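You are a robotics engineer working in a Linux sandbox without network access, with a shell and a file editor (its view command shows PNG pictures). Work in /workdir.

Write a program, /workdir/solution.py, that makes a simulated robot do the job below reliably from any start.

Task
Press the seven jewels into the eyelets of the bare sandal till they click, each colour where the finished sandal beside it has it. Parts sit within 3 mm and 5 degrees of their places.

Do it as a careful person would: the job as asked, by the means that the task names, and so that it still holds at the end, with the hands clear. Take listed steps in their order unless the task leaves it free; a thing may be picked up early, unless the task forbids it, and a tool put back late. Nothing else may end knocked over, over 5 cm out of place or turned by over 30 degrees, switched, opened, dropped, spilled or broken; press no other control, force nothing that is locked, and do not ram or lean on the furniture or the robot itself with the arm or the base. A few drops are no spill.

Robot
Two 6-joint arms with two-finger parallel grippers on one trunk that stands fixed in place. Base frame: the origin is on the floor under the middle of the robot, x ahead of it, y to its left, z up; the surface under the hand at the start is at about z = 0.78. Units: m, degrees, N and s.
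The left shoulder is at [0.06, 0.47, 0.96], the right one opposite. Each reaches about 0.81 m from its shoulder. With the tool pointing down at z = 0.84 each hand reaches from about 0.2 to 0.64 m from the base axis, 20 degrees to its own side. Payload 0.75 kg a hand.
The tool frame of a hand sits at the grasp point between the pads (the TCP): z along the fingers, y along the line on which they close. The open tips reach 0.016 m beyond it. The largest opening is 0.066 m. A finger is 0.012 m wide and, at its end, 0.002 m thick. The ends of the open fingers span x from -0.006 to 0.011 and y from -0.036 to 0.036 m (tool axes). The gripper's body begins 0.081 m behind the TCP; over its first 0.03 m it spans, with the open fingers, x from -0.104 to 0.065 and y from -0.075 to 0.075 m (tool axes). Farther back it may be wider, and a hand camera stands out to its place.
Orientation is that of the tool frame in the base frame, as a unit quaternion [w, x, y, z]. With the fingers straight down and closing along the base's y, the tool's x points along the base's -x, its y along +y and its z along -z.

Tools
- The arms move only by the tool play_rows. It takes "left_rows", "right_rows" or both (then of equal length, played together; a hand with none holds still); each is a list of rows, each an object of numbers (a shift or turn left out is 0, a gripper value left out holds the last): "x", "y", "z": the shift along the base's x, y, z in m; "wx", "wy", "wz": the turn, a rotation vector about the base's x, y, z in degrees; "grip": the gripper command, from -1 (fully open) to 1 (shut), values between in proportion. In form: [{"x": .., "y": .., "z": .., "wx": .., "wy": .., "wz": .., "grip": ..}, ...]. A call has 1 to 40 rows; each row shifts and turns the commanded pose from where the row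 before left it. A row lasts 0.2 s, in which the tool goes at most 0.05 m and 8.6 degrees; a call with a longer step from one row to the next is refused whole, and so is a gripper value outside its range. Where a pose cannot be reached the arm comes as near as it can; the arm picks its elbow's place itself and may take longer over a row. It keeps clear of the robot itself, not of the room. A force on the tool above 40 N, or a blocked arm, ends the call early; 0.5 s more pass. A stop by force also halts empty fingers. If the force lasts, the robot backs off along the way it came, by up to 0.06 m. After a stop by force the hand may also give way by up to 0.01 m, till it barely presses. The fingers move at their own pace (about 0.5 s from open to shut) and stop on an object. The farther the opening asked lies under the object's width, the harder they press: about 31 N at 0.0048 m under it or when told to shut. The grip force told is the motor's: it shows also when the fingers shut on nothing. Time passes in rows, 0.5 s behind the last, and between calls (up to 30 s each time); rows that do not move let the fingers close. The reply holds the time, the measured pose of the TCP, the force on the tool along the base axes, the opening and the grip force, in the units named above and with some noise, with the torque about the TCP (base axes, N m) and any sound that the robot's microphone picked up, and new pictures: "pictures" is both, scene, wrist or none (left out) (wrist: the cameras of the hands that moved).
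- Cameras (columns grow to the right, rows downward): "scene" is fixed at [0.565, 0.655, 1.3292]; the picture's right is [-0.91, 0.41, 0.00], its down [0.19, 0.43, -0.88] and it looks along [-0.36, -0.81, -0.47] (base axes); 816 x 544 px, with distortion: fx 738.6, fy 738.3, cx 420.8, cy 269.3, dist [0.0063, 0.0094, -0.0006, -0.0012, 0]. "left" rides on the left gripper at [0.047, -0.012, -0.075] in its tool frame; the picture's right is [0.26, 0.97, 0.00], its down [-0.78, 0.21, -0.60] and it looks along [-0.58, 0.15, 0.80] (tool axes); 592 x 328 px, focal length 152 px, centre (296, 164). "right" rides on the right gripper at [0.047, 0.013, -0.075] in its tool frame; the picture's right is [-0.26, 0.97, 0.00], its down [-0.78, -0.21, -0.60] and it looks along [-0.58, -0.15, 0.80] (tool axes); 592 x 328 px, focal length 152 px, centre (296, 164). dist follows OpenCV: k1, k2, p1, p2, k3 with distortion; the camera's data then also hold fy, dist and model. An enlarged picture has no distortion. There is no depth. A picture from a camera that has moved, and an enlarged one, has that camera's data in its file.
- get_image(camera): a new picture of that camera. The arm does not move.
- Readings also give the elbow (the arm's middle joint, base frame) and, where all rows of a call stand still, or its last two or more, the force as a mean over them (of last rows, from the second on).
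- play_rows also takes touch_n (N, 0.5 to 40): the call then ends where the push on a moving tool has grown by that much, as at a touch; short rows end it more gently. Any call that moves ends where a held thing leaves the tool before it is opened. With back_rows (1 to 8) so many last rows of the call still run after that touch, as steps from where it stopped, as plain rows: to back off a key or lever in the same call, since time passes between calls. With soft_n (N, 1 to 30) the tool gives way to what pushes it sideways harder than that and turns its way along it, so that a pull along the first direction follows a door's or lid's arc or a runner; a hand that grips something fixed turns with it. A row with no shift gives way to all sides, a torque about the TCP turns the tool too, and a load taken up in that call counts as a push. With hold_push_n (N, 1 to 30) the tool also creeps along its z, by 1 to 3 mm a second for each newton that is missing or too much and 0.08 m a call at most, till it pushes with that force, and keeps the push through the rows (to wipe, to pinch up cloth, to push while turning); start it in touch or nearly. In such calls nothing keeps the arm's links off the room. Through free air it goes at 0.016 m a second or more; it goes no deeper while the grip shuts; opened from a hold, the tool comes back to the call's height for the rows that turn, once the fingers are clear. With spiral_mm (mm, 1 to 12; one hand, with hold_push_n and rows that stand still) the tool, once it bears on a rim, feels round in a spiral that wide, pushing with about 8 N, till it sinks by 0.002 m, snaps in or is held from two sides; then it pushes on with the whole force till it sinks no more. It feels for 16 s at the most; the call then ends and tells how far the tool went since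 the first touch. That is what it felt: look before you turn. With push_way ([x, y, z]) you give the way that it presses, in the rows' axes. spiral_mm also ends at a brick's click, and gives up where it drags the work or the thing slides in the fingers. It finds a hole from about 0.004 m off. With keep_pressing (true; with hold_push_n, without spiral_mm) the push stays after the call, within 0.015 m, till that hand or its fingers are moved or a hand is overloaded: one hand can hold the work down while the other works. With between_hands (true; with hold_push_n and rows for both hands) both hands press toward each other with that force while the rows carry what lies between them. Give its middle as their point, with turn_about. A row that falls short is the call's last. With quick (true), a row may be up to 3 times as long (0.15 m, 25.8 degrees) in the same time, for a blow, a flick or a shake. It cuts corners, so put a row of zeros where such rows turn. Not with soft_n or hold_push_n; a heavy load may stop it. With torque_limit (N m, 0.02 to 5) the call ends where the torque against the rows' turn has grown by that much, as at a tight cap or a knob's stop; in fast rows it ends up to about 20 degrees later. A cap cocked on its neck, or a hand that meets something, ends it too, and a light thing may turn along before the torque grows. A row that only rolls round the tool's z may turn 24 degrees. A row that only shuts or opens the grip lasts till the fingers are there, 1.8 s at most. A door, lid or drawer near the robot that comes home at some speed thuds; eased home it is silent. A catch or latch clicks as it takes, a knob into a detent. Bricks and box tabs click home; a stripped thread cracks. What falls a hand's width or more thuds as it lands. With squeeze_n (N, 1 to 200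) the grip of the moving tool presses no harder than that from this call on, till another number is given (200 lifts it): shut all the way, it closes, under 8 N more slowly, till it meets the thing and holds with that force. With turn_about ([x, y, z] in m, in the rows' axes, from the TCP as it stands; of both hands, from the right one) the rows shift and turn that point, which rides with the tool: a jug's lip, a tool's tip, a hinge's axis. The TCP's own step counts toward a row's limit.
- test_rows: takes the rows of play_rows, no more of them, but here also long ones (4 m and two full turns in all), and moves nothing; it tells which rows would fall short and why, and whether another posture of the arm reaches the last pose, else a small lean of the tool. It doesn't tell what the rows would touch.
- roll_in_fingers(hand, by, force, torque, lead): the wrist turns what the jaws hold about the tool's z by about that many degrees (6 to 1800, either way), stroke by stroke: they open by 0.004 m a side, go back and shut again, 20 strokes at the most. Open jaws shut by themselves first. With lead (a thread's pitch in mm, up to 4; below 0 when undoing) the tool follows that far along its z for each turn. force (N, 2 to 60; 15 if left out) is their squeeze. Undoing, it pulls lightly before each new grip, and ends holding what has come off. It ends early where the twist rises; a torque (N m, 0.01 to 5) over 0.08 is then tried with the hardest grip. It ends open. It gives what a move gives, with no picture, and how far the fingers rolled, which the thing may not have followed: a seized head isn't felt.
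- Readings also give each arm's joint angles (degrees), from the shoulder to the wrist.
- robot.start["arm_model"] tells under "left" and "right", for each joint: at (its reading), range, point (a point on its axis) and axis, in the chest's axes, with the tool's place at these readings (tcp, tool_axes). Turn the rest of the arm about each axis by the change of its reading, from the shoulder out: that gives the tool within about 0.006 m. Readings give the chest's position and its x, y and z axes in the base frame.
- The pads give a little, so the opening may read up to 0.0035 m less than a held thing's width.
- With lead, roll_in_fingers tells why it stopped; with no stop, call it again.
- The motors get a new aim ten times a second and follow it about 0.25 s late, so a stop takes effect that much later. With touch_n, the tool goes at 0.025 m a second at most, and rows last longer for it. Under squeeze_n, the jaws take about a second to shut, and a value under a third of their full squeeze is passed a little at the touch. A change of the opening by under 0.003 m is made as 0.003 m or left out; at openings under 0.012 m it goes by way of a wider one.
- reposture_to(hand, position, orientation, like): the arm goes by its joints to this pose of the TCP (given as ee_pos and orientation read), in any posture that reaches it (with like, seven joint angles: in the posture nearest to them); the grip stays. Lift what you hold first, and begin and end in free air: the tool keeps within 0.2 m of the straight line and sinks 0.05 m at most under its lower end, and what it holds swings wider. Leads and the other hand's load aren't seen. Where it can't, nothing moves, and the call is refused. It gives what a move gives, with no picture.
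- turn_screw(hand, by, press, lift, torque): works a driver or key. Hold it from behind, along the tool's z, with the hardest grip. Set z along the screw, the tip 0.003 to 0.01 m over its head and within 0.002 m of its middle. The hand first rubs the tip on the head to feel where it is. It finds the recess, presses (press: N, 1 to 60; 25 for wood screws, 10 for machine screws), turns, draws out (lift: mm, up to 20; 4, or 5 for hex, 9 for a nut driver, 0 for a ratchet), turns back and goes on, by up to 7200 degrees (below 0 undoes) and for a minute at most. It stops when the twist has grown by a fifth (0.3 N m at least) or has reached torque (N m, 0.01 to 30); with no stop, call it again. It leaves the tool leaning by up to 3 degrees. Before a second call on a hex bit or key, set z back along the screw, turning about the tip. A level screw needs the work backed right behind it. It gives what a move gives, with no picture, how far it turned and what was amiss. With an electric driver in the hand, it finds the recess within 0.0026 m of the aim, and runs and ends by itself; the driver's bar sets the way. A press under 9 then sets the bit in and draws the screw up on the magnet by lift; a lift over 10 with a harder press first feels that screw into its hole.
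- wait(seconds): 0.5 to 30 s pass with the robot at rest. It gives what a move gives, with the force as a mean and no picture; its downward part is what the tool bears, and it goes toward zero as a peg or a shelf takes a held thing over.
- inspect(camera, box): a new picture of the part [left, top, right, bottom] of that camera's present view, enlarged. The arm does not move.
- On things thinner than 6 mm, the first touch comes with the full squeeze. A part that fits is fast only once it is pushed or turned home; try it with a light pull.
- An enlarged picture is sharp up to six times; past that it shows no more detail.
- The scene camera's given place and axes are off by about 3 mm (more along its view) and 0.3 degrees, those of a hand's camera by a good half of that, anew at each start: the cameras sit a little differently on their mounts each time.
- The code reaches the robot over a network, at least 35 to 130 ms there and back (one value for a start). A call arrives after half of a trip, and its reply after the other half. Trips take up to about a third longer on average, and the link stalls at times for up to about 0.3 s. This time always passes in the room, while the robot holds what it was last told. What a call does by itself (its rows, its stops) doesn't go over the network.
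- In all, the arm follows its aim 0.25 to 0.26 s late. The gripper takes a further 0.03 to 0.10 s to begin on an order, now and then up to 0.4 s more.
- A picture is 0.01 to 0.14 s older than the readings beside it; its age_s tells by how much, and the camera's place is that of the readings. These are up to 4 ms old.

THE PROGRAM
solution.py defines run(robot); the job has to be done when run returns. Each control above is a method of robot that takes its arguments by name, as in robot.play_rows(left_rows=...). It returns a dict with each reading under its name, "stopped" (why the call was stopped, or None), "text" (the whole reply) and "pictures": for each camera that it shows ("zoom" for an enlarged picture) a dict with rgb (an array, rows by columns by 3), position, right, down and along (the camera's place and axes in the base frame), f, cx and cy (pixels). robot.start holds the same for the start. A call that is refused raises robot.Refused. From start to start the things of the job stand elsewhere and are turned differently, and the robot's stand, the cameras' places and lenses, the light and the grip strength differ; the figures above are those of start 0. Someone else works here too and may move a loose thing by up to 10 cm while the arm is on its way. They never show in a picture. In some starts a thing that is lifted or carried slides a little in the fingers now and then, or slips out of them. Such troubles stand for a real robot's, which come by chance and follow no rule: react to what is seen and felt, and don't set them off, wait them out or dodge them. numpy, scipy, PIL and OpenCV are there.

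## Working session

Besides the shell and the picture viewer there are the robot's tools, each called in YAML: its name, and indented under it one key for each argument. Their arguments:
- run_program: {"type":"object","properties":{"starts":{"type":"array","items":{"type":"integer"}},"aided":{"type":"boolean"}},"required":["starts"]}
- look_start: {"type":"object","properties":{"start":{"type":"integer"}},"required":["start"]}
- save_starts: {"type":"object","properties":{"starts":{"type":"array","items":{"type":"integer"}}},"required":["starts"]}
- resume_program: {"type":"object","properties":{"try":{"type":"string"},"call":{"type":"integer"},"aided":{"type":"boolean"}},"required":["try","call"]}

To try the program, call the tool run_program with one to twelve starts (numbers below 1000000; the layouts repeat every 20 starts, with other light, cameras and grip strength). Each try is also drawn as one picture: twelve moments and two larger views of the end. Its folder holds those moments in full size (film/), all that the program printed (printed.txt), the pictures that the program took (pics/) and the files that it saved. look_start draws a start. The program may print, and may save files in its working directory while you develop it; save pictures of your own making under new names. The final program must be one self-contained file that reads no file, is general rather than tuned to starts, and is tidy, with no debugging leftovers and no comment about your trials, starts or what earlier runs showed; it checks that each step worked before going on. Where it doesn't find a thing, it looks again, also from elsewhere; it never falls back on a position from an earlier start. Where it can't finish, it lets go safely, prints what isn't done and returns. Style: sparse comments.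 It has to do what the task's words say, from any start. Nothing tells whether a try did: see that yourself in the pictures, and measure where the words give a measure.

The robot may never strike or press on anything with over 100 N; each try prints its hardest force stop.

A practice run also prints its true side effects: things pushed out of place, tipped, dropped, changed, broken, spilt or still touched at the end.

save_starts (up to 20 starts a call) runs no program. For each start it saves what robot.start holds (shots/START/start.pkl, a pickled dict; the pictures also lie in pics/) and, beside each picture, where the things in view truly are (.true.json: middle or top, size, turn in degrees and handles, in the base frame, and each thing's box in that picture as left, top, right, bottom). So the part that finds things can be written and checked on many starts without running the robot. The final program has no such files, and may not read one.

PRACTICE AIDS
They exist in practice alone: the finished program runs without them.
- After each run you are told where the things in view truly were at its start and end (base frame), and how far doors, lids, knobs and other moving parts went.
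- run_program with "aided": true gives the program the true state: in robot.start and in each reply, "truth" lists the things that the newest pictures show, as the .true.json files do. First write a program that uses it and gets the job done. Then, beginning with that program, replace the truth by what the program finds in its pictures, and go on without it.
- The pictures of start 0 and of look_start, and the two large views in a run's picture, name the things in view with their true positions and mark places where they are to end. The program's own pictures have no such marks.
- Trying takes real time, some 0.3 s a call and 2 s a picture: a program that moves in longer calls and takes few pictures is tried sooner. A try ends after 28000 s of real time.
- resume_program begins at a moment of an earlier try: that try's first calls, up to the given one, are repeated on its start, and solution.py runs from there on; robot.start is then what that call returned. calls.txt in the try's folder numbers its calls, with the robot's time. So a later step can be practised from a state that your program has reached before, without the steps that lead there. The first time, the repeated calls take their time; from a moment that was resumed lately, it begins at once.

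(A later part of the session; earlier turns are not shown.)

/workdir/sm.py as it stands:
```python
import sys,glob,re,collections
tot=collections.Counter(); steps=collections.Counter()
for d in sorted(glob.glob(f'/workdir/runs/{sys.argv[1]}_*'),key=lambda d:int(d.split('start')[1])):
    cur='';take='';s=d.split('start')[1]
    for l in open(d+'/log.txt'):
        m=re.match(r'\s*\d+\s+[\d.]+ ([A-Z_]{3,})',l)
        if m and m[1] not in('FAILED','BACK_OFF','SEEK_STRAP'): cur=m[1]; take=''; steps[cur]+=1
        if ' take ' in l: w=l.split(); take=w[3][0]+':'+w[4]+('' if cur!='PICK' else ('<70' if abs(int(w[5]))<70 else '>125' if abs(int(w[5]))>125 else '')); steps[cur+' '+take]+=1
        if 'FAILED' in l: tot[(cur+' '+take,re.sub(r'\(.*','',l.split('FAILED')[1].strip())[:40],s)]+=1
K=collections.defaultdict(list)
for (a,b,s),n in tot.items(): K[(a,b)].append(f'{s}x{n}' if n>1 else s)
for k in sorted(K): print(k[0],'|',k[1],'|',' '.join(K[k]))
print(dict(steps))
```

run_program:
  starts: [39,20,22,23,25,28,29,32,38,44,41,56]

```text
start 39: the program ran to its end; ended at 1128 s after 735 calls; force stops 0; side effects: none; picture: runs/024_start39/film.png
truly, at the start (base frame, m): red jewel middle [0.279, -0.182, 0.8], turned -4.0 degrees; white jewel middle [0.31, -0.143, 0.807], turned -90.0 degrees; white jewel middle [0.39, -0.187, 0.807], turned -90.0 degrees; green jewel middle [0.343, -0.217, 0.8], turned -3.0 degrees; green jewel middle [0.439, -0.226, 0.8], turned 51.0 degrees; blue jewel middle [0.317, -0.089, 0.8], turned 107.0 degrees; blue jewel middle [0.39, -0.143, 0.807], turned -90.0 degrees; bare sandal middle [0.328, 0.07, 0.822], turned 90.0 degrees; sandal board middle [0.39, 0.0, 0.792], turned -90.0 degrees; finished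 sandal middle [0.452, 0.07, 0.829], turned 90.0 degrees; middle bench drawer middle [0.406, 0.02, 0.662], slid to 0.0 (shut 0.0, open 0.33); right small cupboard door middle [0.774, -0.419, 1.002], turned to 0.0 degrees (shut 0.0, open 112.0); olive duster middle [0.606, 0.134, 0.793], its own corners [[0.668, 0.196, 0.781], [0.549, 0.175, 0.782], [0.549, 0.104, 0.782], [0.67, 0.098, 0.782]], 36% lying open; left small cupboard door middle [0.774, -0.141, 1.002], turned to 0.0 degrees (shut 0.0, open 112.0)
truly, at the end (base frame, m): red jewel middle [0.324, 0.124, 0.853], turned -100.0 degrees; white jewel middle [0.296, 0.124, 0.853], turned -12.0 degrees; white jewel middle [0.352, 0.125, 0.853], turned 18.0 degrees; green jewel middle [0.309, 0.155, 0.851], turned -137.0 degrees; green jewel middle [0.339, 0.155, 0.851], turned 11.0 degrees; blue jewel middle [0.31, 0.093, 0.856], turned -78.0 degrees; blue jewel middle [0.34, 0.093, 0.856], turned 31.0 degrees; bare sandal middle [0.325, 0.076, 0.822], turned 91.0 degrees; finished sandal middle [0.452, 0.07, 0.829], turned 90.0 degrees; school shoe middle [0.619, 0.385, 0.815], turned 4.0 degrees; school shoe middle [0.621, 0.275, 0.815], turned 4.0 degrees; sandal board middle [0.389, 0.0, 0.792], turned -90.0 degrees; left bench drawer middle [0.406, 0.527, 0.662], slid to 0.0 (shut 0.0, open 0.33); olive duster middle [0.606, 0.134, 0.793], its own corners [[0.668, 0.196, 0.781], [0.549, 0.175, 0.782], [0.549, 0.104, 0.782], [0.67, 0.098, 0.782]], 36% lying open; flat sandal middle [0.624, 0.537, 0.807], turned -12.0 degrees
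truly, parts that move: middle bench drawer slides from 0 (shut) to 330 (open) mm: 0 at the start, 0 to 0 on the way, 0 at the end; right small cupboard door turns from 0 (shut) to 112 (open) degrees: 0 at the start, 0 to 0 on the way, 0 at the end; left small cupboard door turns from 0 (shut) to 112 (open) degrees: 0 at the start, 0 to 0 on the way, 0 at the end; left bench drawer slides from 0 (shut) to 330 (open) mm: 0 at the start, 0 to 0 on the way, 0 at the end; right bench drawer slides from 0 (shut) to 330 (open) mm: 0 at the start, 0 to 0 on the way, 0 at the end
All seven jewels have clicked in and match the sample.
fails 1 clicked 7 filled 7 cpu 115

start 20: the program ran to its end; ended at 1120 s after 742 calls; force stops 0; side effects: none; picture: runs/024_start20/film.png
truly, at the start (base frame, m): red jewel middle [0.352, -0.155, 0.788], turned -116.0 degrees; white jewel middle [0.409, -0.002, 0.8], turned 77.0 degrees; white jewel middle [0.447, -0.125, 0.8], turned 158.0 degrees; green jewel middle [0.399, -0.143, 0.788], turned -50.0 degrees; green jewel middle [0.525, -0.057, 0.8], turned 44.0 degrees; blue jewel middle [0.303, -0.055, 0.787], turned -9.0 degrees; blue jewel middle [0.44, -0.043, 0.807], turned -90.0 degrees; bare sandal middle [0.378, 0.17, 0.822], turned 90.0 degrees; sandal board middle [0.44, 0.1, 0.792], turned -90.0 degrees; finished sandal middle [0.502, 0.17, 0.829], turned 90.0 degrees; middle bench drawer middle [0.456, 0.12, 0.662], slid to 0.0 (shut 0.0, open 0.33); olive duster middle [0.656, 0.234, 0.793], its own corners [[0.718, 0.296, 0.781], [0.599, 0.275, 0.782], [0.599, 0.205, 0.782], [0.72, 0.199, 0.782]], 36% lying open
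truly, at the end (base frame, m): red jewel middle [0.378, 0.219, 0.853], turned -99.0 degrees; white jewel middle [0.406, 0.218, 0.853], turned -97.0 degrees; white jewel middle [0.35, 0.219, 0.853], turned -102.0 degrees; green jewel middle [0.394, 0.249, 0.851], turned -75.0 degrees; green jewel middle [0.364, 0.25, 0.851], turned 170.0 degrees; blue jewel middle [0.363, 0.188, 0.856], turned 83.0 degrees; blue jewel middle [0.393, 0.187, 0.856], turned -7.0 degrees; bare sandal middle [0.378, 0.171, 0.822], turned 89.0 degrees; finished sandal middle [0.502, 0.17, 0.829], turned 90.0 degrees; sandal board middle [0.44, 0.1, 0.792], turned -90.0 degrees; right bench drawer middle [0.456, -0.387, 0.662], slid to 0.0 (shut 0.0, open 0.33); olive duster middle [0.656, 0.234, 0.793], its own corners [[0.718, 0.296, 0.781], [0.599, 0.275, 0.782], [0.599, 0.205, 0.782], [0.72, 0.199, 0.782]], 36% lying open; school shoe middle [0.671, 0.375, 0.815], turned 4.0 degrees; middle bench drawer middle [0.456, 0.12, 0.662], slid to 0.0 (shut 0.0, open 0.33); school shoe middle [0.669, 0.485, 0.815], turned 4.0 degrees
truly, parts that move: middle bench drawer slides from 0 (shut) to 330 (open) mm: 0 at the start, 0 to 0 on the way, 0 at the end; right bench drawer slides from 0 (shut) to 330 (open) mm: 0 at the start, 0 to 0 on the way, 0 at the end; left small cupboard door turns from 0 (shut) to 112 (open) degrees: 0 at the start, 0 to 0 on the way, 0 at the end; right small cupboard door turns from 0 (shut) to 112 (open) degrees: 0 at the start, 0 to 0 on the way, 0 at the end
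All seven jewels have clicked in and match the sample.
fails 2 clicked 7 filled 7 cpu 125

start 22: the program ran to its end; ended at 1128 s after 744 calls; force stops 0; side effects: none; picture: runs/024_start22/film.png
truly, at the start (base frame, m): red jewel middle [0.45, -0.087, 0.807], turned -90.0 degrees; white jewel middle [0.376, -0.042, 0.8], turned -60.0 degrees; white jewel middle [0.538, -0.188, 0.788], turned -31.0 degrees; green jewel middle [0.434, -0.158, 0.788], turned 87.0 degrees; green jewel middle [0.587, -0.082, 0.8], turned 138.0 degrees; blue jewel middle [0.437, 0.013, 0.8], turned 141.0 degrees; blue jewel middle [0.535, 0.0, 0.8], turned 50.0 degrees; bare sandal middle [0.428, 0.17, 0.822], turned 90.0 degrees; sandal board middle [0.49, 0.1, 0.792], turned -90.0 degrees; finished sandal middle [0.552, 0.17, 0.829], turned 90.0 degrees; middle bench drawer middle [0.506, 0.12, 0.662], slid to 0.0 (shut 0.0, open 0.33); right bench drawer middle [0.506, -0.387, 0.662], slid to 0.0 (shut 0.0, open 0.33)
truly, at the end (base frame, m): red jewel middle [0.428, 0.218, 0.853], turned 47.0 degrees; white jewel middle [0.456, 0.219, 0.853], turned -76.0 degrees; white jewel middle [0.4, 0.217, 0.853], turned -155.0 degrees; green jewel middle [0.412, 0.249, 0.851], turned -102.0 degrees; green jewel middle [0.442, 0.249, 0.851], turned 14.0 degrees; blue jewel middle [0.413, 0.187, 0.856], turned 17.0 degrees; blue jewel middle [0.443, 0.187, 0.856], turned 167.0 degrees; bare sandal middle [0.428, 0.17, 0.822], turned 91.0 degrees; finished sandal middle [0.552, 0.169, 0.829], turned 90.0 degrees; sandal board middle [0.489, 0.099, 0.792], turned -90.0 degrees; right bench drawer middle [0.506, -0.387, 0.662], slid to 0.0 (shut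 0.0, open 0.33); middle bench drawer middle [0.506, 0.12, 0.662], slid to 0.0 (shut 0.0, open 0.33); olive duster middle [0.706, 0.234, 0.793], its own corners [[0.768, 0.296, 0.781], [0.649, 0.275, 0.782], [0.649, 0.204, 0.782], [0.77, 0.198, 0.782]], 36% lying open; school shoe middle [0.721, 0.375, 0.815], turned 4.0 degrees
truly, parts that move: middle bench drawer slides from 0 (shut) to 330 (open) mm: 0 at the start, 0 to 0 on the way, 0 at the end; right bench drawer slides from 0 (shut) to 330 (open) mm: 0 at the start, 0 to 0 on the way, 0 at the end; left small cupboard door turns from 0 (shut) to 112 (open) degrees: 0 at the start, 0 to 0 on the way, 0 at the end; right small cupboard door turns from 0 (shut) to 112 (open) degrees: 0 at the start, 0 to 0 on the way, 0 at the end; left bench drawer slides from 0 (shut) to 330 (open) mm: 0 at the start, 0 to 0 on the way, 0 at the end
All seven jewels have clicked in and match the sample.
fails 3 clicked 7 filled 7 cpu 134

start 23: the program ran to its end; ended at 991 s after 664 calls; force stops 0; side effects: none; picture: runs/024_start23/film.png
truly, at the start (base frame, m): red jewel middle [0.306, -0.288, 0.788], turned -114.0 degrees; white jewel middle [0.29, -0.14, 0.8], turned -38.0 degrees; white jewel middle [0.414, -0.356, 0.788], turned -92.0 degrees; green jewel middle [0.31, -0.237, 0.807], turned -90.0 degrees; green jewel middle [0.385, -0.318, 0.788], turned 101.0 degrees; blue jewel middle [0.357, -0.154, 0.8], turned -71.0 degrees; blue jewel middle [0.39, -0.193, 0.807], turned -90.0 degrees; bare sandal middle [0.328, 0.02, 0.822], turned 90.0 degrees; sandal board middle [0.39, -0.05, 0.792], turned -90.0 degrees; finished sandal middle [0.452, 0.02, 0.829], turned 90.0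 degrees; middle bench drawer middle [0.406, -0.03, 0.662], slid to 0.0 (shut 0.0, open 0.33); olive duster middle [0.606, 0.084, 0.793], its own corners [[0.668, 0.146, 0.781], [0.549, 0.125, 0.782], [0.549, 0.054, 0.782], [0.67, 0.048, 0.782]], 36% lying open; right small cupboard door middle [0.774, -0.469, 1.002], turned to 0.0 degrees (shut 0.0, open 112.0)
truly, at the end (base frame, m): red jewel middle [0.328, 0.068, 0.853], turned -123.0 degrees; white jewel middle [0.356, 0.069, 0.853], turned -137.0 degrees; white jewel middle [0.3, 0.068, 0.853], turned -17.0 degrees; green jewel middle [0.343, 0.1, 0.851], turned -13.0 degrees; green jewel middle [0.313, 0.099, 0.851], turned -82.0 degrees; blue jewel middle [0.314, 0.037, 0.856], turned -139.0 degrees; blue jewel middle [0.344, 0.038, 0.856], turned -46.0 degrees; bare sandal middle [0.329, 0.02, 0.822], turned 91.0 degrees; sandal board middle [0.39, -0.05, 0.792], turned -90.0 degrees; school shoe middle [0.619, 0.335, 0.815], turned 4.0 degrees; finished sandal middle [0.452, 0.02, 0.829], turned 90.0 degrees; school shoe middle [0.621, 0.225, 0.815], turned 4.0 degrees; left bench drawer middle [0.406, 0.477, 0.662], slid to 0.0 (shut 0.0, open 0.33); flat sandal middle [0.624, 0.487, 0.807], turned -12.0 degrees; olive duster middle [0.606, 0.084, 0.793], its own corners [[0.668, 0.146, 0.781], [0.549, 0.125, 0.782], [0.549, 0.054, 0.782], [0.67, 0.048, 0.782]], 36% lying open; middle bench drawer middle [0.406, -0.03, 0.662], slid to 0.0 (shut 0.0, open 0.33)
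truly, parts that move: middle bench drawer slides from 0 (shut) to 330 (open) mm: 0 at the start, 0 to 0 on the way, 0 at the end; right small cupboard door turns from 0 (shut) to 112 (open) degrees: 0 at the start, 0 to 0 on the way, 0 at the end; left bench drawer slides from 0 (shut) to 330 (open) mm: 0 at the start, 0 to 0 on the way, 0 at the end; left small cupboard door turns from 0 (shut) to 112 (open) degrees: 0 at the start, 0 to 0 on the way, 0 at the end
All seven jewels have clicked in and match the sample.
fails 1 clicked 7 filled 7 cpu 105

start 25: the program ran to its end; ended at 1242 s after 834 calls; force stops 0; side effects: none; picture: runs/024_start25/film.png
truly, at the start (base frame, m): red jewel middle [0.35, -0.137, 0.807], turned -90.0 degrees; white jewel middle [0.34, -0.044, 0.8], turned 75.0 degrees; white jewel middle [0.433, -0.194, 0.788], turned -175.0 degrees; green jewel middle [0.276, -0.112, 0.8], turned 133.0 degrees; green jewel middle [0.477, -0.08, 0.8], turned -83.0 degrees; blue jewel middle [0.415, -0.036, 0.8], turned 136.0 degrees; blue jewel middle [0.39, -0.093, 0.807], turned -90.0 degrees; bare sandal middle [0.328, 0.12, 0.822], turned 90.0 degrees; sandal board middle [0.39, 0.05, 0.792], turned -90.0 degrees; finished sandal middle [0.452, 0.12, 0.829], turned 90.0 degrees; olive duster middle [0.606, 0.184, 0.793], its own corners [[0.668, 0.246, 0.781], [0.549, 0.225, 0.782], [0.549, 0.155, 0.782], [0.67, 0.149, 0.782]], 36% lying open; school shoe middle [0.621, 0.325, 0.815], turned 4.0 degrees; tie of the olive duster middle [0.705, 0.18, 0.782]
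truly, at the end (base frame, m): red jewel middle [0.322, 0.173, 0.853], turned 58.0 degrees; white jewel middle [0.35, 0.173, 0.853], turned -41.0 degrees; white jewel middle [0.294, 0.173, 0.853], turned -99.0 degrees; green jewel middle [0.337, 0.204, 0.851], turned -41.0 degrees; green jewel middle [0.307, 0.204, 0.851], turned -152.0 degrees; blue jewel middle [0.308, 0.142, 0.856], turned -44.0 degrees; blue jewel middle [0.338, 0.142, 0.856], turned -15.0 degrees; bare sandal middle [0.323, 0.125, 0.822], turned 91.0 degrees; finished sandal middle [0.452, 0.12, 0.829], turned 90.0 degrees; school shoe middle [0.621, 0.325, 0.815], turned 4.0 degrees; sandal board middle [0.39, 0.05, 0.792], turned -90.0 degrees; school shoe middle [0.619, 0.435, 0.815], turned 4.0 degrees; olive duster middle [0.606, 0.184, 0.793], its own corners [[0.668, 0.246, 0.781], [0.549, 0.225, 0.782], [0.549, 0.155, 0.782], [0.67, 0.149, 0.782]], 36% lying open; right small cupboard door middle [0.774, -0.369, 1.002], turned to 0.0 degrees (shut 0.0, open 112.0); flat sandal middle [0.624, 0.587, 0.807], turned -12.0 degrees
truly, parts that move: right bench drawer slides from 0 (shut) to 330 (open) mm: 0 at the start, 0 to 0 on the way, 0 at the end; right small cupboard door turns from 0 (shut) to 112 (open) degrees: 0 at the start, 0 to 0 on the way, 0 at the end; left small cupboard door turns from 0 (shut) to 112 (open) degrees: 0 at the start, 0 to 0 on the way, 0 at the end; middle bench drawer slides from 0 (shut) to 330 (open) mm: 0 at the start, 0 to 0 on the way, 0 at the end
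All seven jewels have clicked in and match the sample.
fails 2 clicked 7 filled 7 cpu 110

start 28: the program ran to its end; ended at 1112 s after 773 calls; force stops 0; side effects: none; picture: runs/024_start28/film.png
truly, at the start (base frame, m): red jewel middle [0.355, -0.292, 0.788], turned 177.0 degrees; white jewel middle [0.332, -0.146, 0.802], turned 111.0 degrees; white jewel middle [0.395, -0.296, 0.788], turned 80.0 degrees; green jewel middle [0.325, -0.297, 0.788], turned 51.0 degrees; green jewel middle [0.427, -0.275, 0.8], turned 117.0 degrees; blue jewel middle [0.361, -0.133, 0.8], turned -2.0 degrees; blue jewel middle [0.409, -0.155, 0.8], turned 36.0 degrees; bare sandal middle [0.328, 0.02, 0.822], turned 90.0 degrees; sandal board middle [0.39, -0.05, 0.792], turned -90.0 degrees; finished sandal middle [0.452, 0.02, 0.829], turned 90.0 degrees; middle bench drawer middle [0.406, -0.03, 0.662], slid to 0.0 (shut 0.0, open 0.33); olive duster middle [0.606, 0.084, 0.793], its own corners [[0.668, 0.146, 0.781], [0.549, 0.125, 0.782], [0.549, 0.054, 0.782], [0.67, 0.048, 0.782]], 36% lying open; right bench drawer middle [0.406, -0.537, 0.662], slid to 0.0 (shut 0.0, open 0.33)
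truly, at the end (base frame, m): red jewel middle [0.325, 0.07, 0.853], turned 116.0 degrees; white jewel middle [0.353, 0.07, 0.853], turned 58.0 degrees; white jewel middle [0.297, 0.07, 0.853], turned -94.0 degrees; green jewel middle [0.31, 0.101, 0.851], turned -96.0 degrees; green jewel middle [0.34, 0.101, 0.851], turned 177.0 degrees; blue jewel middle [0.34, 0.039, 0.856], turned 104.0 degrees; blue jewel middle [0.31, 0.039, 0.856], turned -41.0 degrees; bare sandal middle [0.325, 0.022, 0.822], turned 90.0 degrees; sandal board middle [0.39, -0.05, 0.792], turned -90.0 degrees; school shoe middle [0.619, 0.335, 0.815], turned 4.0 degrees; finished sandal middle [0.452, 0.02, 0.829], turned 90.0 degrees; school shoe middle [0.621, 0.225, 0.815], turned 4.0 degrees; left bench drawer middle [0.406, 0.477, 0.662], slid to 0.0 (shut 0.0, open 0.33); flat sandal middle [0.624, 0.487, 0.807], turned -12.0 degrees; olive duster middle [0.606, 0.084, 0.793], its own corners [[0.668, 0.146, 0.781], [0.549, 0.125, 0.782], [0.549, 0.054, 0.782], [0.67, 0.048, 0.782]], 36% lying open; middle bench drawer middle [0.406, -0.03, 0.662], slid to 0.0 (shut 0.0, open 0.33)
truly, parts that move: middle bench drawer slides from 0 (shut) to 330 (open) mm: 0 at the start, 0 to 0 on the way, 0 at the end; right bench drawer slides from 0 (shut) to 330 (open) mm: 0 at the start, 0 to 0 on the way, 0 at the end; left bench drawer slides from 0 (shut) to 330 (open) mm: 0 at the start, 0 to 0 on the way, 0 at the end; left small cupboard door turns from 0 (shut) to 112 (open) degrees: 0 at the start, 0 to 0 on the way, 0 at the end
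All seven jewels have clicked in and match the sample.
fails 2 clicked 7 filled 7 cpu 111

start 29: the program ran to its end; ended at 898 s after 630 calls; force stops 0; side effects: none; picture: runs/024_start29/film.png
truly, at the start (base frame, m): red jewel middle [0.327, -0.321, 0.788], turned 65.0 degrees; white jewel middle [0.367, -0.149, 0.8], turned 145.0 degrees; white jewel middle [0.44, -0.3, 0.788], turned -178.0 degrees; green jewel middle [0.371, -0.299, 0.788], turned -107.0 degrees; green jewel middle [0.489, -0.26, 0.8], turned 178.0 degrees; blue jewel middle [0.35, -0.237, 0.807], turned -23.0 degrees; blue jewel middle [0.39, -0.193, 0.807], turned -90.0 degrees; bare sandal middle [0.328, 0.02, 0.822], turned 90.0 degrees; sandal board middle [0.39, -0.05, 0.792], turned -90.0 degrees; finished sandal middle [0.452, 0.02, 0.829], turned 90.0 degrees; middle bench drawer middle [0.406, -0.03, 0.662], slid to 0.0 (shut 0.0, open 0.33); olive duster middle [0.606, 0.084, 0.793], its own corners [[0.668, 0.146, 0.781], [0.549, 0.125, 0.782], [0.549, 0.054, 0.782], [0.67, 0.048, 0.782]], 36% lying open; right small cupboard door middle [0.774, -0.469, 1.002], turned to 0.0 degrees (shut 0.0, open 112.0)
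truly, at the end (base frame, m): red jewel middle [0.328, 0.07, 0.853], turned -82.0 degrees; white jewel middle [0.356, 0.07, 0.853], turned -46.0 degrees; white jewel middle [0.3, 0.069, 0.853], turned -177.0 degrees; green jewel middle [0.312, 0.1, 0.851], turned -97.0 degrees; green jewel middle [0.342, 0.101, 0.851], turned -39.0 degrees; blue jewel middle [0.343, 0.039, 0.856], turned 53.0 degrees; blue jewel middle [0.313, 0.038, 0.856], turned 3.0 degrees; bare sandal middle [0.328, 0.022, 0.822], turned 91.0 degrees; sandal board middle [0.39, -0.05, 0.792], turned -90.0 degrees; school shoe middle [0.619, 0.335, 0.815], turned 4.0 degrees; finished sandal middle [0.452, 0.02, 0.829], turned 90.0 degrees; left bench drawer middle [0.406, 0.477, 0.662], slid to 0.0 (shut 0.0, open 0.33); school shoe middle [0.621, 0.225, 0.815], turned 4.0 degrees; flat sandal middle [0.624, 0.487, 0.807], turned -12.0 degrees; olive duster middle [0.606, 0.084, 0.793], its own corners [[0.668, 0.146, 0.781], [0.549, 0.125, 0.782], [0.549, 0.054, 0.782], [0.67, 0.048, 0.782]], 36% lying open; middle bench drawer middle [0.406, -0.03, 0.662], slid to 0.0 (shut 0.0, open 0.33)
truly, parts that move: middle bench drawer slides from 0 (shut) to 330 (open) mm: 0 at the start, 0 to 0 on the way, 0 at the end; right small cupboard door turns from 0 (shut) to 112 (open) degrees: 0 at the start, 0 to 0 on the way, 0 at the end; left bench drawer slides from 0 (shut) to 330 (open) mm: 0 at the start, 0 to 0 on the way, 0 at the end; left small cupboard door turns from 0 (shut) to 112 (open) degrees: 0 at the start, 0 to 0 on the way, 0 at the end
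All seven jewels have clicked in and match the sample.
fails 0 clicked 7 filled 7 cpu 86

start 32: the program ran to its end; ended at 899 s after 590 calls; force stops 0; side effects: none; picture: runs/024_start32/film.png
truly, at the start (base frame, m): red jewel middle [0.418, -0.123, 0.8], turned 123.0 degrees; white jewel middle [0.395, -0.003, 0.8], turned 44.0 degrees; white jewel middle [0.457, -0.13, 0.8], turned 154.0 degrees; green jewel middle [0.41, -0.196, 0.788], turned -42.0 degrees; green jewel middle [0.468, -0.009, 0.8], turned -21.0 degrees; blue jewel middle [0.345, -0.002, 0.8], turned 72.0 degrees; blue jewel middle [0.44, -0.043, 0.807], turned -90.0 degrees; bare sandal middle [0.378, 0.17, 0.822], turned 90.0 degrees; sandal board middle [0.44, 0.1, 0.792], turned -90.0 degrees; finished sandal middle [0.502, 0.17, 0.829], turned 90.0 degrees; middle bench drawer middle [0.456, 0.12, 0.662], slid to 0.0 (shut 0.0, open 0.33); olive duster middle [0.656, 0.234, 0.793], its own corners [[0.718, 0.296, 0.781], [0.599, 0.275, 0.782], [0.599, 0.205, 0.782], [0.72, 0.199, 0.782]], 36% lying open
truly, at the end (base frame, m): red jewel middle [0.378, 0.218, 0.853], turned -104.0 degrees; white jewel middle [0.35, 0.218, 0.853], turned -129.0 degrees; white jewel middle [0.406, 0.218, 0.853], turned -104.0 degrees; green jewel middle [0.363, 0.249, 0.851], turned 41.0 degrees; green jewel middle [0.393, 0.249, 0.851], turned -102.0 degrees; blue jewel middle [0.393, 0.187, 0.856], turned -74.0 degrees; blue jewel middle [0.363, 0.187, 0.856], turned -13.0 degrees; bare sandal middle [0.378, 0.17, 0.822], turned 90.0 degrees; finished sandal middle [0.502, 0.17, 0.829], turned 90.0 degrees; sandal board middle [0.44, 0.1, 0.792], turned -90.0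 degrees; right bench drawer middle [0.456, -0.387, 0.662], slid to 0.0 (shut 0.0, open 0.33); olive duster middle [0.656, 0.234, 0.793], its own corners [[0.718, 0.296, 0.781], [0.599, 0.275, 0.782], [0.599, 0.205, 0.782], [0.72, 0.199, 0.782]], 36% lying open; school shoe middle [0.671, 0.375, 0.815], turned 4.0 degrees; middle bench drawer middle [0.456, 0.12, 0.662], slid to 0.0 (shut 0.0, open 0.33); school shoe middle [0.669, 0.485, 0.815], turned 4.0 degrees
truly, parts that move: middle bench drawer slides from 0 (shut) to 330 (open) mm: 0 at the start, 0 to 0 on the way, 0 at the end; right bench drawer slides from 0 (shut) to 330 (open) mm: 0 at the start, 0 to 0 on the way, 0 at the end; left small cupboard door turns from 0 (shut) to 112 (open) degrees: 0 at the start, 0 to 0 on the way, 0 at the end; right small cupboard door turns from 0 (shut) to 112 (open) degrees: 0 at the start, 0 to 0 on the way, 0 at the end
All seven jewels have clicked in and match the sample.
fails 0 clicked 7 filled 7 cpu 84

start 38: the program ran to its end; ended at 919 s after 621 calls; force stops 0; side effects: none; picture: runs/024_start38/film.png
truly, at the start (base frame, m): red jewel middle [0.424, -0.069, 0.8], turned 18.0 degrees; white jewel middle [0.329, 0.015, 0.8], turned -147.0 degrees; white jewel middle [0.465, -0.1, 0.788], turned 7.0 degrees; green jewel middle [0.326, -0.118, 0.788], turned -164.0 degrees; green jewel middle [0.529, 0.05, 0.8], turned 4.0 degrees; blue jewel middle [0.362, 0.045, 0.8], turned 11.0 degrees; blue jewel middle [0.44, 0.007, 0.807], turned -90.0 degrees; bare sandal middle [0.378, 0.22, 0.822], turned 90.0 degrees; sandal board middle [0.44, 0.15, 0.792], turned -90.0 degrees; finished sandal middle [0.502, 0.22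, 0.829], turned 90.0 degrees; middle bench drawer middle [0.456, 0.17, 0.662], slid to 0.0 (shut 0.0, open 0.33)
truly, at the end (base frame, m): red jewel middle [0.377, 0.268, 0.853], turned -105.0 degrees; white jewel middle [0.349, 0.268, 0.853], turned -9.0 degrees; white jewel middle [0.405, 0.269, 0.853], turned 43.0 degrees; green jewel middle [0.362, 0.299, 0.851], turned -179.0 degrees; green jewel middle [0.392, 0.3, 0.851], turned 126.0 degrees; blue jewel middle [0.393, 0.238, 0.856], turned -135.0 degrees; blue jewel middle [0.363, 0.237, 0.856], turned 21.0 degrees; bare sandal middle [0.378, 0.22, 0.822], turned 91.0 degrees; finished sandal middle [0.502, 0.22, 0.829], turned 90.0 degrees; sandal board middle [0.44, 0.15, 0.792], turned -90.0 degrees; right bench drawer middle [0.456, -0.337, 0.662], slid to 0.0 (shut 0.0, open 0.33); middle bench drawer middle [0.456, 0.17, 0.662], slid to 0.0 (shut 0.0, open 0.33); olive duster middle [0.656, 0.284, 0.793], its own corners [[0.718, 0.346, 0.781], [0.599, 0.325, 0.782], [0.599, 0.254, 0.782], [0.72, 0.248, 0.782]], 36% lying open; school shoe middle [0.671, 0.425, 0.815], turned 4.0 degrees; school shoe middle [0.669, 0.535, 0.815], turned 4.0 degrees
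truly, parts that move: middle bench drawer slides from 0 (shut) to 330 (open) mm: 0 at the start, 0 to 0 on the way, 0 at the end; right bench drawer slides from 0 (shut) to 330 (open) mm: 0 at the start, 0 to 0 on the way, 0 at the end; left small cupboard door turns from 0 (shut) to 112 (open) degrees: 0 at the start, 0 to 0 on the way, 0 at the end; right small cupboard door turns from 0 (shut) to 112 (open) degrees: 0 at the start, 0 to 0 on the way, 0 at the end
All seven jewels have clicked in and match the sample.
fails 1 clicked 7 filled 7 cpu 84

start 44: the program ran to its end; ended at 943 s after 619 calls; force stops 0; side effects: none; picture: runs/024_start44/film.png
truly, at the start (base frame, m): red jewel middle [0.415, -0.157, 0.788], turned -40.0 degrees; white jewel middle [0.358, 0.008, 0.8], turned 75.0 degrees; white jewel middle [0.455, -0.127, 0.802], turned -86.0 degrees; green jewel middle [0.366, -0.141, 0.788], turned 2.0 degrees; green jewel middle [0.502, 0.0, 0.8], turned 73.0 degrees; blue jewel middle [0.4, -0.043, 0.807], turned -90.0 degrees; blue jewel middle [0.404, 0.003, 0.8], turned 67.0 degrees; bare sandal middle [0.378, 0.17, 0.822], turned 90.0 degrees; sandal board middle [0.44, 0.1, 0.792], turned -90.0 degrees; finished sandal middle [0.502, 0.17, 0.829], turned 90.0 degrees
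truly, at the end (base frame, m): red jewel middle [0.378, 0.218, 0.853], turned -102.0 degrees; white jewel middle [0.35, 0.218, 0.853], turned -134.0 degrees; white jewel middle [0.406, 0.218, 0.853], turned 136.0 degrees; green jewel middle [0.363, 0.249, 0.851], turned 74.0 degrees; green jewel middle [0.393, 0.249, 0.851], turned -66.0 degrees; blue jewel middle [0.393, 0.187, 0.856], turned -17.0 degrees; blue jewel middle [0.363, 0.187, 0.856], turned -106.0 degrees; bare sandal middle [0.378, 0.17, 0.822], turned 90.0 degrees; finished sandal middle [0.502, 0.17, 0.829], turned 90.0 degrees; sandal board middle [0.44, 0.1, 0.792], turned -90.0 degrees; right bench drawer middle [0.456, -0.387, 0.662], slid to 0.0 (shut 0.0, open 0.33); olive duster middle [0.656, 0.234, 0.793], its own corners [[0.718, 0.296, 0.781], [0.599, 0.275, 0.782], [0.599, 0.204, 0.782], [0.72, 0.198, 0.782]], 36% lying open; school shoe middle [0.671, 0.375, 0.815], turned 4.0 degrees; middle bench drawer middle [0.456, 0.12, 0.662], slid to 0.0 (shut 0.0, open 0.33); school shoe middle [0.669, 0.485, 0.815], turned 4.0 degrees
truly, parts that move: middle bench drawer slides from 0 (shut) to 330 (open) mm: 0 at the start, 0 to 0 on the way, 0 at the end; right bench drawer slides from 0 (shut) to 330 (open) mm: 0 at the start, 0 to 0 on the way, 0 at the end; left small cupboard door turns from 0 (shut) to 112 (open) degrees: 0 at the start, 0 to 0 on the way, 0 at the end; left bench drawer slides from 0 (shut) to 330 (open) mm: 0 at the start, 0 to 0 on the way, 0 at the end; right small cupboard door turns from 0 (shut) to 112 (open) degrees: 0 at the start, 0 to 0 on the way, 0 at the end
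All seven jewels have clicked in and match the sample.
fails 2 clicked 7 filled 7 cpu 88

start 41: the program ran to its end; ended at 1147 s after 763 calls; force stops 0; side effects: none; picture: runs/024_start41/film.png
truly, at the start (base frame, m): red jewel middle [0.35, -0.187, 0.807], turned -90.0 degrees; white jewel middle [0.374, -0.085, 0.8], turned -126.0 degrees; white jewel middle [0.39, -0.187, 0.807], turned -90.0 degrees; green jewel middle [0.31, -0.187, 0.807], turned -90.0 degrees; green jewel middle [0.456, -0.088, 0.8], turned -71.0 degrees; blue jewel middle [0.28, -0.085, 0.8], turned 173.0 degrees; blue jewel middle [0.39, -0.143, 0.807], turned -90.0 degrees; bare sandal middle [0.328, 0.07, 0.822], turned 90.0 degrees; sandal board middle [0.39, 0.0, 0.792], turned -90.0 degrees; finished sandal middle [0.452, 0.07, 0.829], turned 90.0 degrees; olive duster middle [0.606, 0.134, 0.793], its own corners [[0.668, 0.196, 0.781], [0.549, 0.175, 0.782], [0.549, 0.104, 0.782], [0.67, 0.098, 0.782]], 36% lying open; school shoe middle [0.621, 0.275, 0.815], turned 4.0 degrees; tie of the olive duster middle [0.705, 0.13, 0.782]
truly, at the end (base frame, m): red jewel middle [0.327, 0.119, 0.853], turned 11.0 degrees; white jewel middle [0.355, 0.119, 0.853], turned -163.0 degrees; white jewel middle [0.299, 0.119, 0.853], turned -15.0 degrees; green jewel middle [0.312, 0.15, 0.851], turned -35.0 degrees; green jewel middle [0.342, 0.15, 0.851], turned -136.0 degrees; blue jewel middle [0.342, 0.088, 0.856], turned -58.0 degrees; blue jewel middle [0.312, 0.088, 0.856], turned -6.0 degrees; bare sandal middle [0.327, 0.071, 0.822], turned 90.0 degrees; finished sandal middle [0.452, 0.07, 0.829], turned 90.0 degrees; school shoe middle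 [0.621, 0.275, 0.815], turned 4.0 degrees; school shoe middle [0.619, 0.385, 0.815], turned 4.0 degrees; sandal board middle [0.39, 0.0, 0.792], turned -90.0 degrees; olive duster middle [0.606, 0.134, 0.793], its own corners [[0.668, 0.196, 0.781], [0.549, 0.175, 0.782], [0.549, 0.104, 0.782], [0.67, 0.098, 0.782]], 36% lying open; flat sandal middle [0.624, 0.537, 0.807], turned -12.0 degrees
truly, parts that move: left small cupboard door turns from 0 (shut) to 112 (open) degrees: 0 at the start, 0 to 0 on the way, 0 at the end; middle bench drawer slides from 0 (shut) to 330 (open) mm: 0 at the start, 0 to 0 on the way, 0 at the end; right small cupboard door turns from 0 (shut) to 112 (open) degrees: 0 at the start, 0 to 0 on the way, 0 at the end
All seven jewels have clicked in and match the sample.
fails 1 clicked 7 filled 7 cpu 116

start 56: the program ran to its end; ended at 1547 s after 995 calls; force stops 0; side effects: none; picture: runs/024_start56/film.png
truly, at the start (base frame, m): red jewel middle [0.373, -0.283, 0.788], turned 26.0 degrees; white jewel middle [0.365, -0.106, 0.802], turned 71.0 degrees; white jewel middle [0.444, -0.273, 0.788], turned 26.0 degrees; green jewel middle [0.329, -0.18, 0.8], turned 32.0 degrees; green jewel middle [0.487, -0.271, 0.788], turned 14.0 degrees; blue jewel middle [0.4, -0.143, 0.807], turned -90.0 degrees; blue jewel middle [0.44, -0.143, 0.807], turned -90.0 degrees; bare sandal middle [0.378, 0.07, 0.822], turned 90.0 degrees; sandal board middle [0.44, 0.0, 0.792], turned -90.0 degrees; finished sandal middle [0.502, 0.07, 0.829], turned 90.0 degrees; middle bench drawer middle [0.456, 0.02, 0.662], slid to 0.0 (shut 0.0, open 0.33); olive duster middle [0.656, 0.134, 0.793], its own corners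 [[0.718, 0.196, 0.781], [0.599, 0.175, 0.782], [0.599, 0.105, 0.782], [0.72, 0.099, 0.782]], 36% lying open; right bench drawer middle [0.456, -0.487, 0.662], slid to 0.0 (shut 0.0, open 0.33); right small cupboard door middle [0.824, -0.419, 1.002], turned to 0.0 degrees (shut 0.0, open 112.0)
truly, at the end (base frame, m): red jewel middle [0.377, 0.121, 0.853], turned -98.0 degrees; white jewel middle [0.405, 0.121, 0.853], turned -79.0 degrees; white jewel middle [0.349, 0.12, 0.853], turned -97.0 degrees; green jewel middle [0.361, 0.151, 0.851], turned -65.0 degrees; green jewel middle [0.391, 0.152, 0.851], turned -128.0 degrees; blue jewel middle [0.393, 0.09, 0.856], turned -10.0 degrees; blue jewel middle [0.363, 0.089, 0.856], turned -12.0 degrees; bare sandal middle [0.378, 0.073, 0.822], turned 92.0 degrees; finished sandal middle [0.502, 0.07, 0.829], turned 90.0 degrees; right bench drawer middle [0.456, -0.487, 0.662], slid to 0.0 (shut 0.0, open 0.33); sandal board middle [0.44, 0.0, 0.792], turned -90.0 degrees; school shoe middle [0.669, 0.385, 0.815], turned 4.0 degrees; left bench drawer middle [0.456, 0.527, 0.662], slid to 0.0 (shut 0.0, open 0.33); school shoe middle [0.671, 0.275, 0.815], turned 4.0 degrees; olive duster middle [0.656, 0.134, 0.793], its own corners [[0.718, 0.196, 0.781], [0.599, 0.175, 0.782], [0.599, 0.105, 0.782], [0.72, 0.099, 0.782]], 36% lying open
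truly, parts that move: middle bench drawer slides from 0 (shut) to 330 (open) mm: 0 at the start, 0 to 0 on the way, 0 at the end; right bench drawer slides from 0 (shut) to 330 (open) mm: 0 at the start, 0 to 0 on the way, 0 at the end; right small cupboard door turns from 0 (shut) to 112 (open) degrees: 0 at the start, 0 to 0 on the way, 0 at the end; left bench drawer slides from 0 (shut) to 330 (open) mm: 0 at the start, 0 to 0 on the way, 0 at the end; left small cupboard door turns from 0 (shut) to 112 (open) degrees: 0 at the start, 0 to 0 on the way, 0 at the end
All seven jewels have clicked in and match the sample.
fails 3 clicked 7 filled 7 cpu 140
```

```bash
cd /workdir && ls && wc -l src/*.py && cp -r src /tmp/src_024 && python3 sm.py 024 | head -120
```

```text
a1.py
a2.py
a3.py
a4.py
a5.py
a6.py
build.py
ctx.py
dev.py
ds.py
e1.py
e2.py
e3.py
e4.py
ed.py
exlib.py
fv.py
j1.py
j2.py
j3.py
j4.py
je.py
jv.py
jx.py
kin.py
lg.py
ly.py
mont.py
mv.py
of.py
p1.py
p2.py
pics
pt.py
r1.py
r2.py
runs
rx.py
s1.py
se.py
shots
sm.py
solution.py
sp.py
src
start0
sv.py
t.py
t2.py
t3.py
t4.py
t5.py
t6.py
t7.py
t8.py
v
x
  102 src/a_base.py
  222 src/b_view.py
  197 src/c_arm.py
  169 src/d_jewel.py
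  104 src/e_strap.py
   86 src/e_tboard.py
  210 src/f_hand.py
  128 src/g_plan.py
  434 src/h_job.py
    4 src/z_run.py
 1656 total
HAND_OVER  | the right arm was stopped  | 25
HAND_OVER l:cup | the jewel lies otherwise than it seemed | 44
PICK  | the jewel is not where it was | 20
PICK r:cup | something is in the fingers' way | 20
PICK r:pin | something is in the fingers' way | 22 41 56
PICK r:pin | the fingers did not close on the jewel | 22 23 28x2
PICK r:pin | the jewel is not where it was | 22 38 39 44
PRESS_WITH_TIPS  | the left arm was stopped  | 25
SET_JEWEL  | the hand came down beside the eyelet | 56x2
{'STUDY_SANDALS': 12, 'FETCH': 147, 'PICK': 147, 'PICK r:pin': 96, 'HAND_OVER': 86, 'HAND_OVER l:cup': 85, 'SET_JEWEL': 86, 'PICK r:cup': 14, 'LAY': 49, 'PICK r:cup<70': 23, 'REVIEW': 20, 'FINISH': 12, 'PICK r:cup>125': 13, 'PRESS_WITH_TIPS': 8}
```

```bash
cd /workdir && cat build.py
```

```text
import glob,sys
s=''.join(open(f).read() for f in sorted(glob.glob('/workdir/src/*.py')) if len(sys.argv)<2 or 'z_' not in f)
if len(sys.argv)>1: s+='\n\n'+open('/workdir/x/lib.py').read()+''.join('\n\n'+open(f).read() for f in sys.argv[1:])
compile(s,'solution','exec')
open('/workdir/solution.py','w').write(s)
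```

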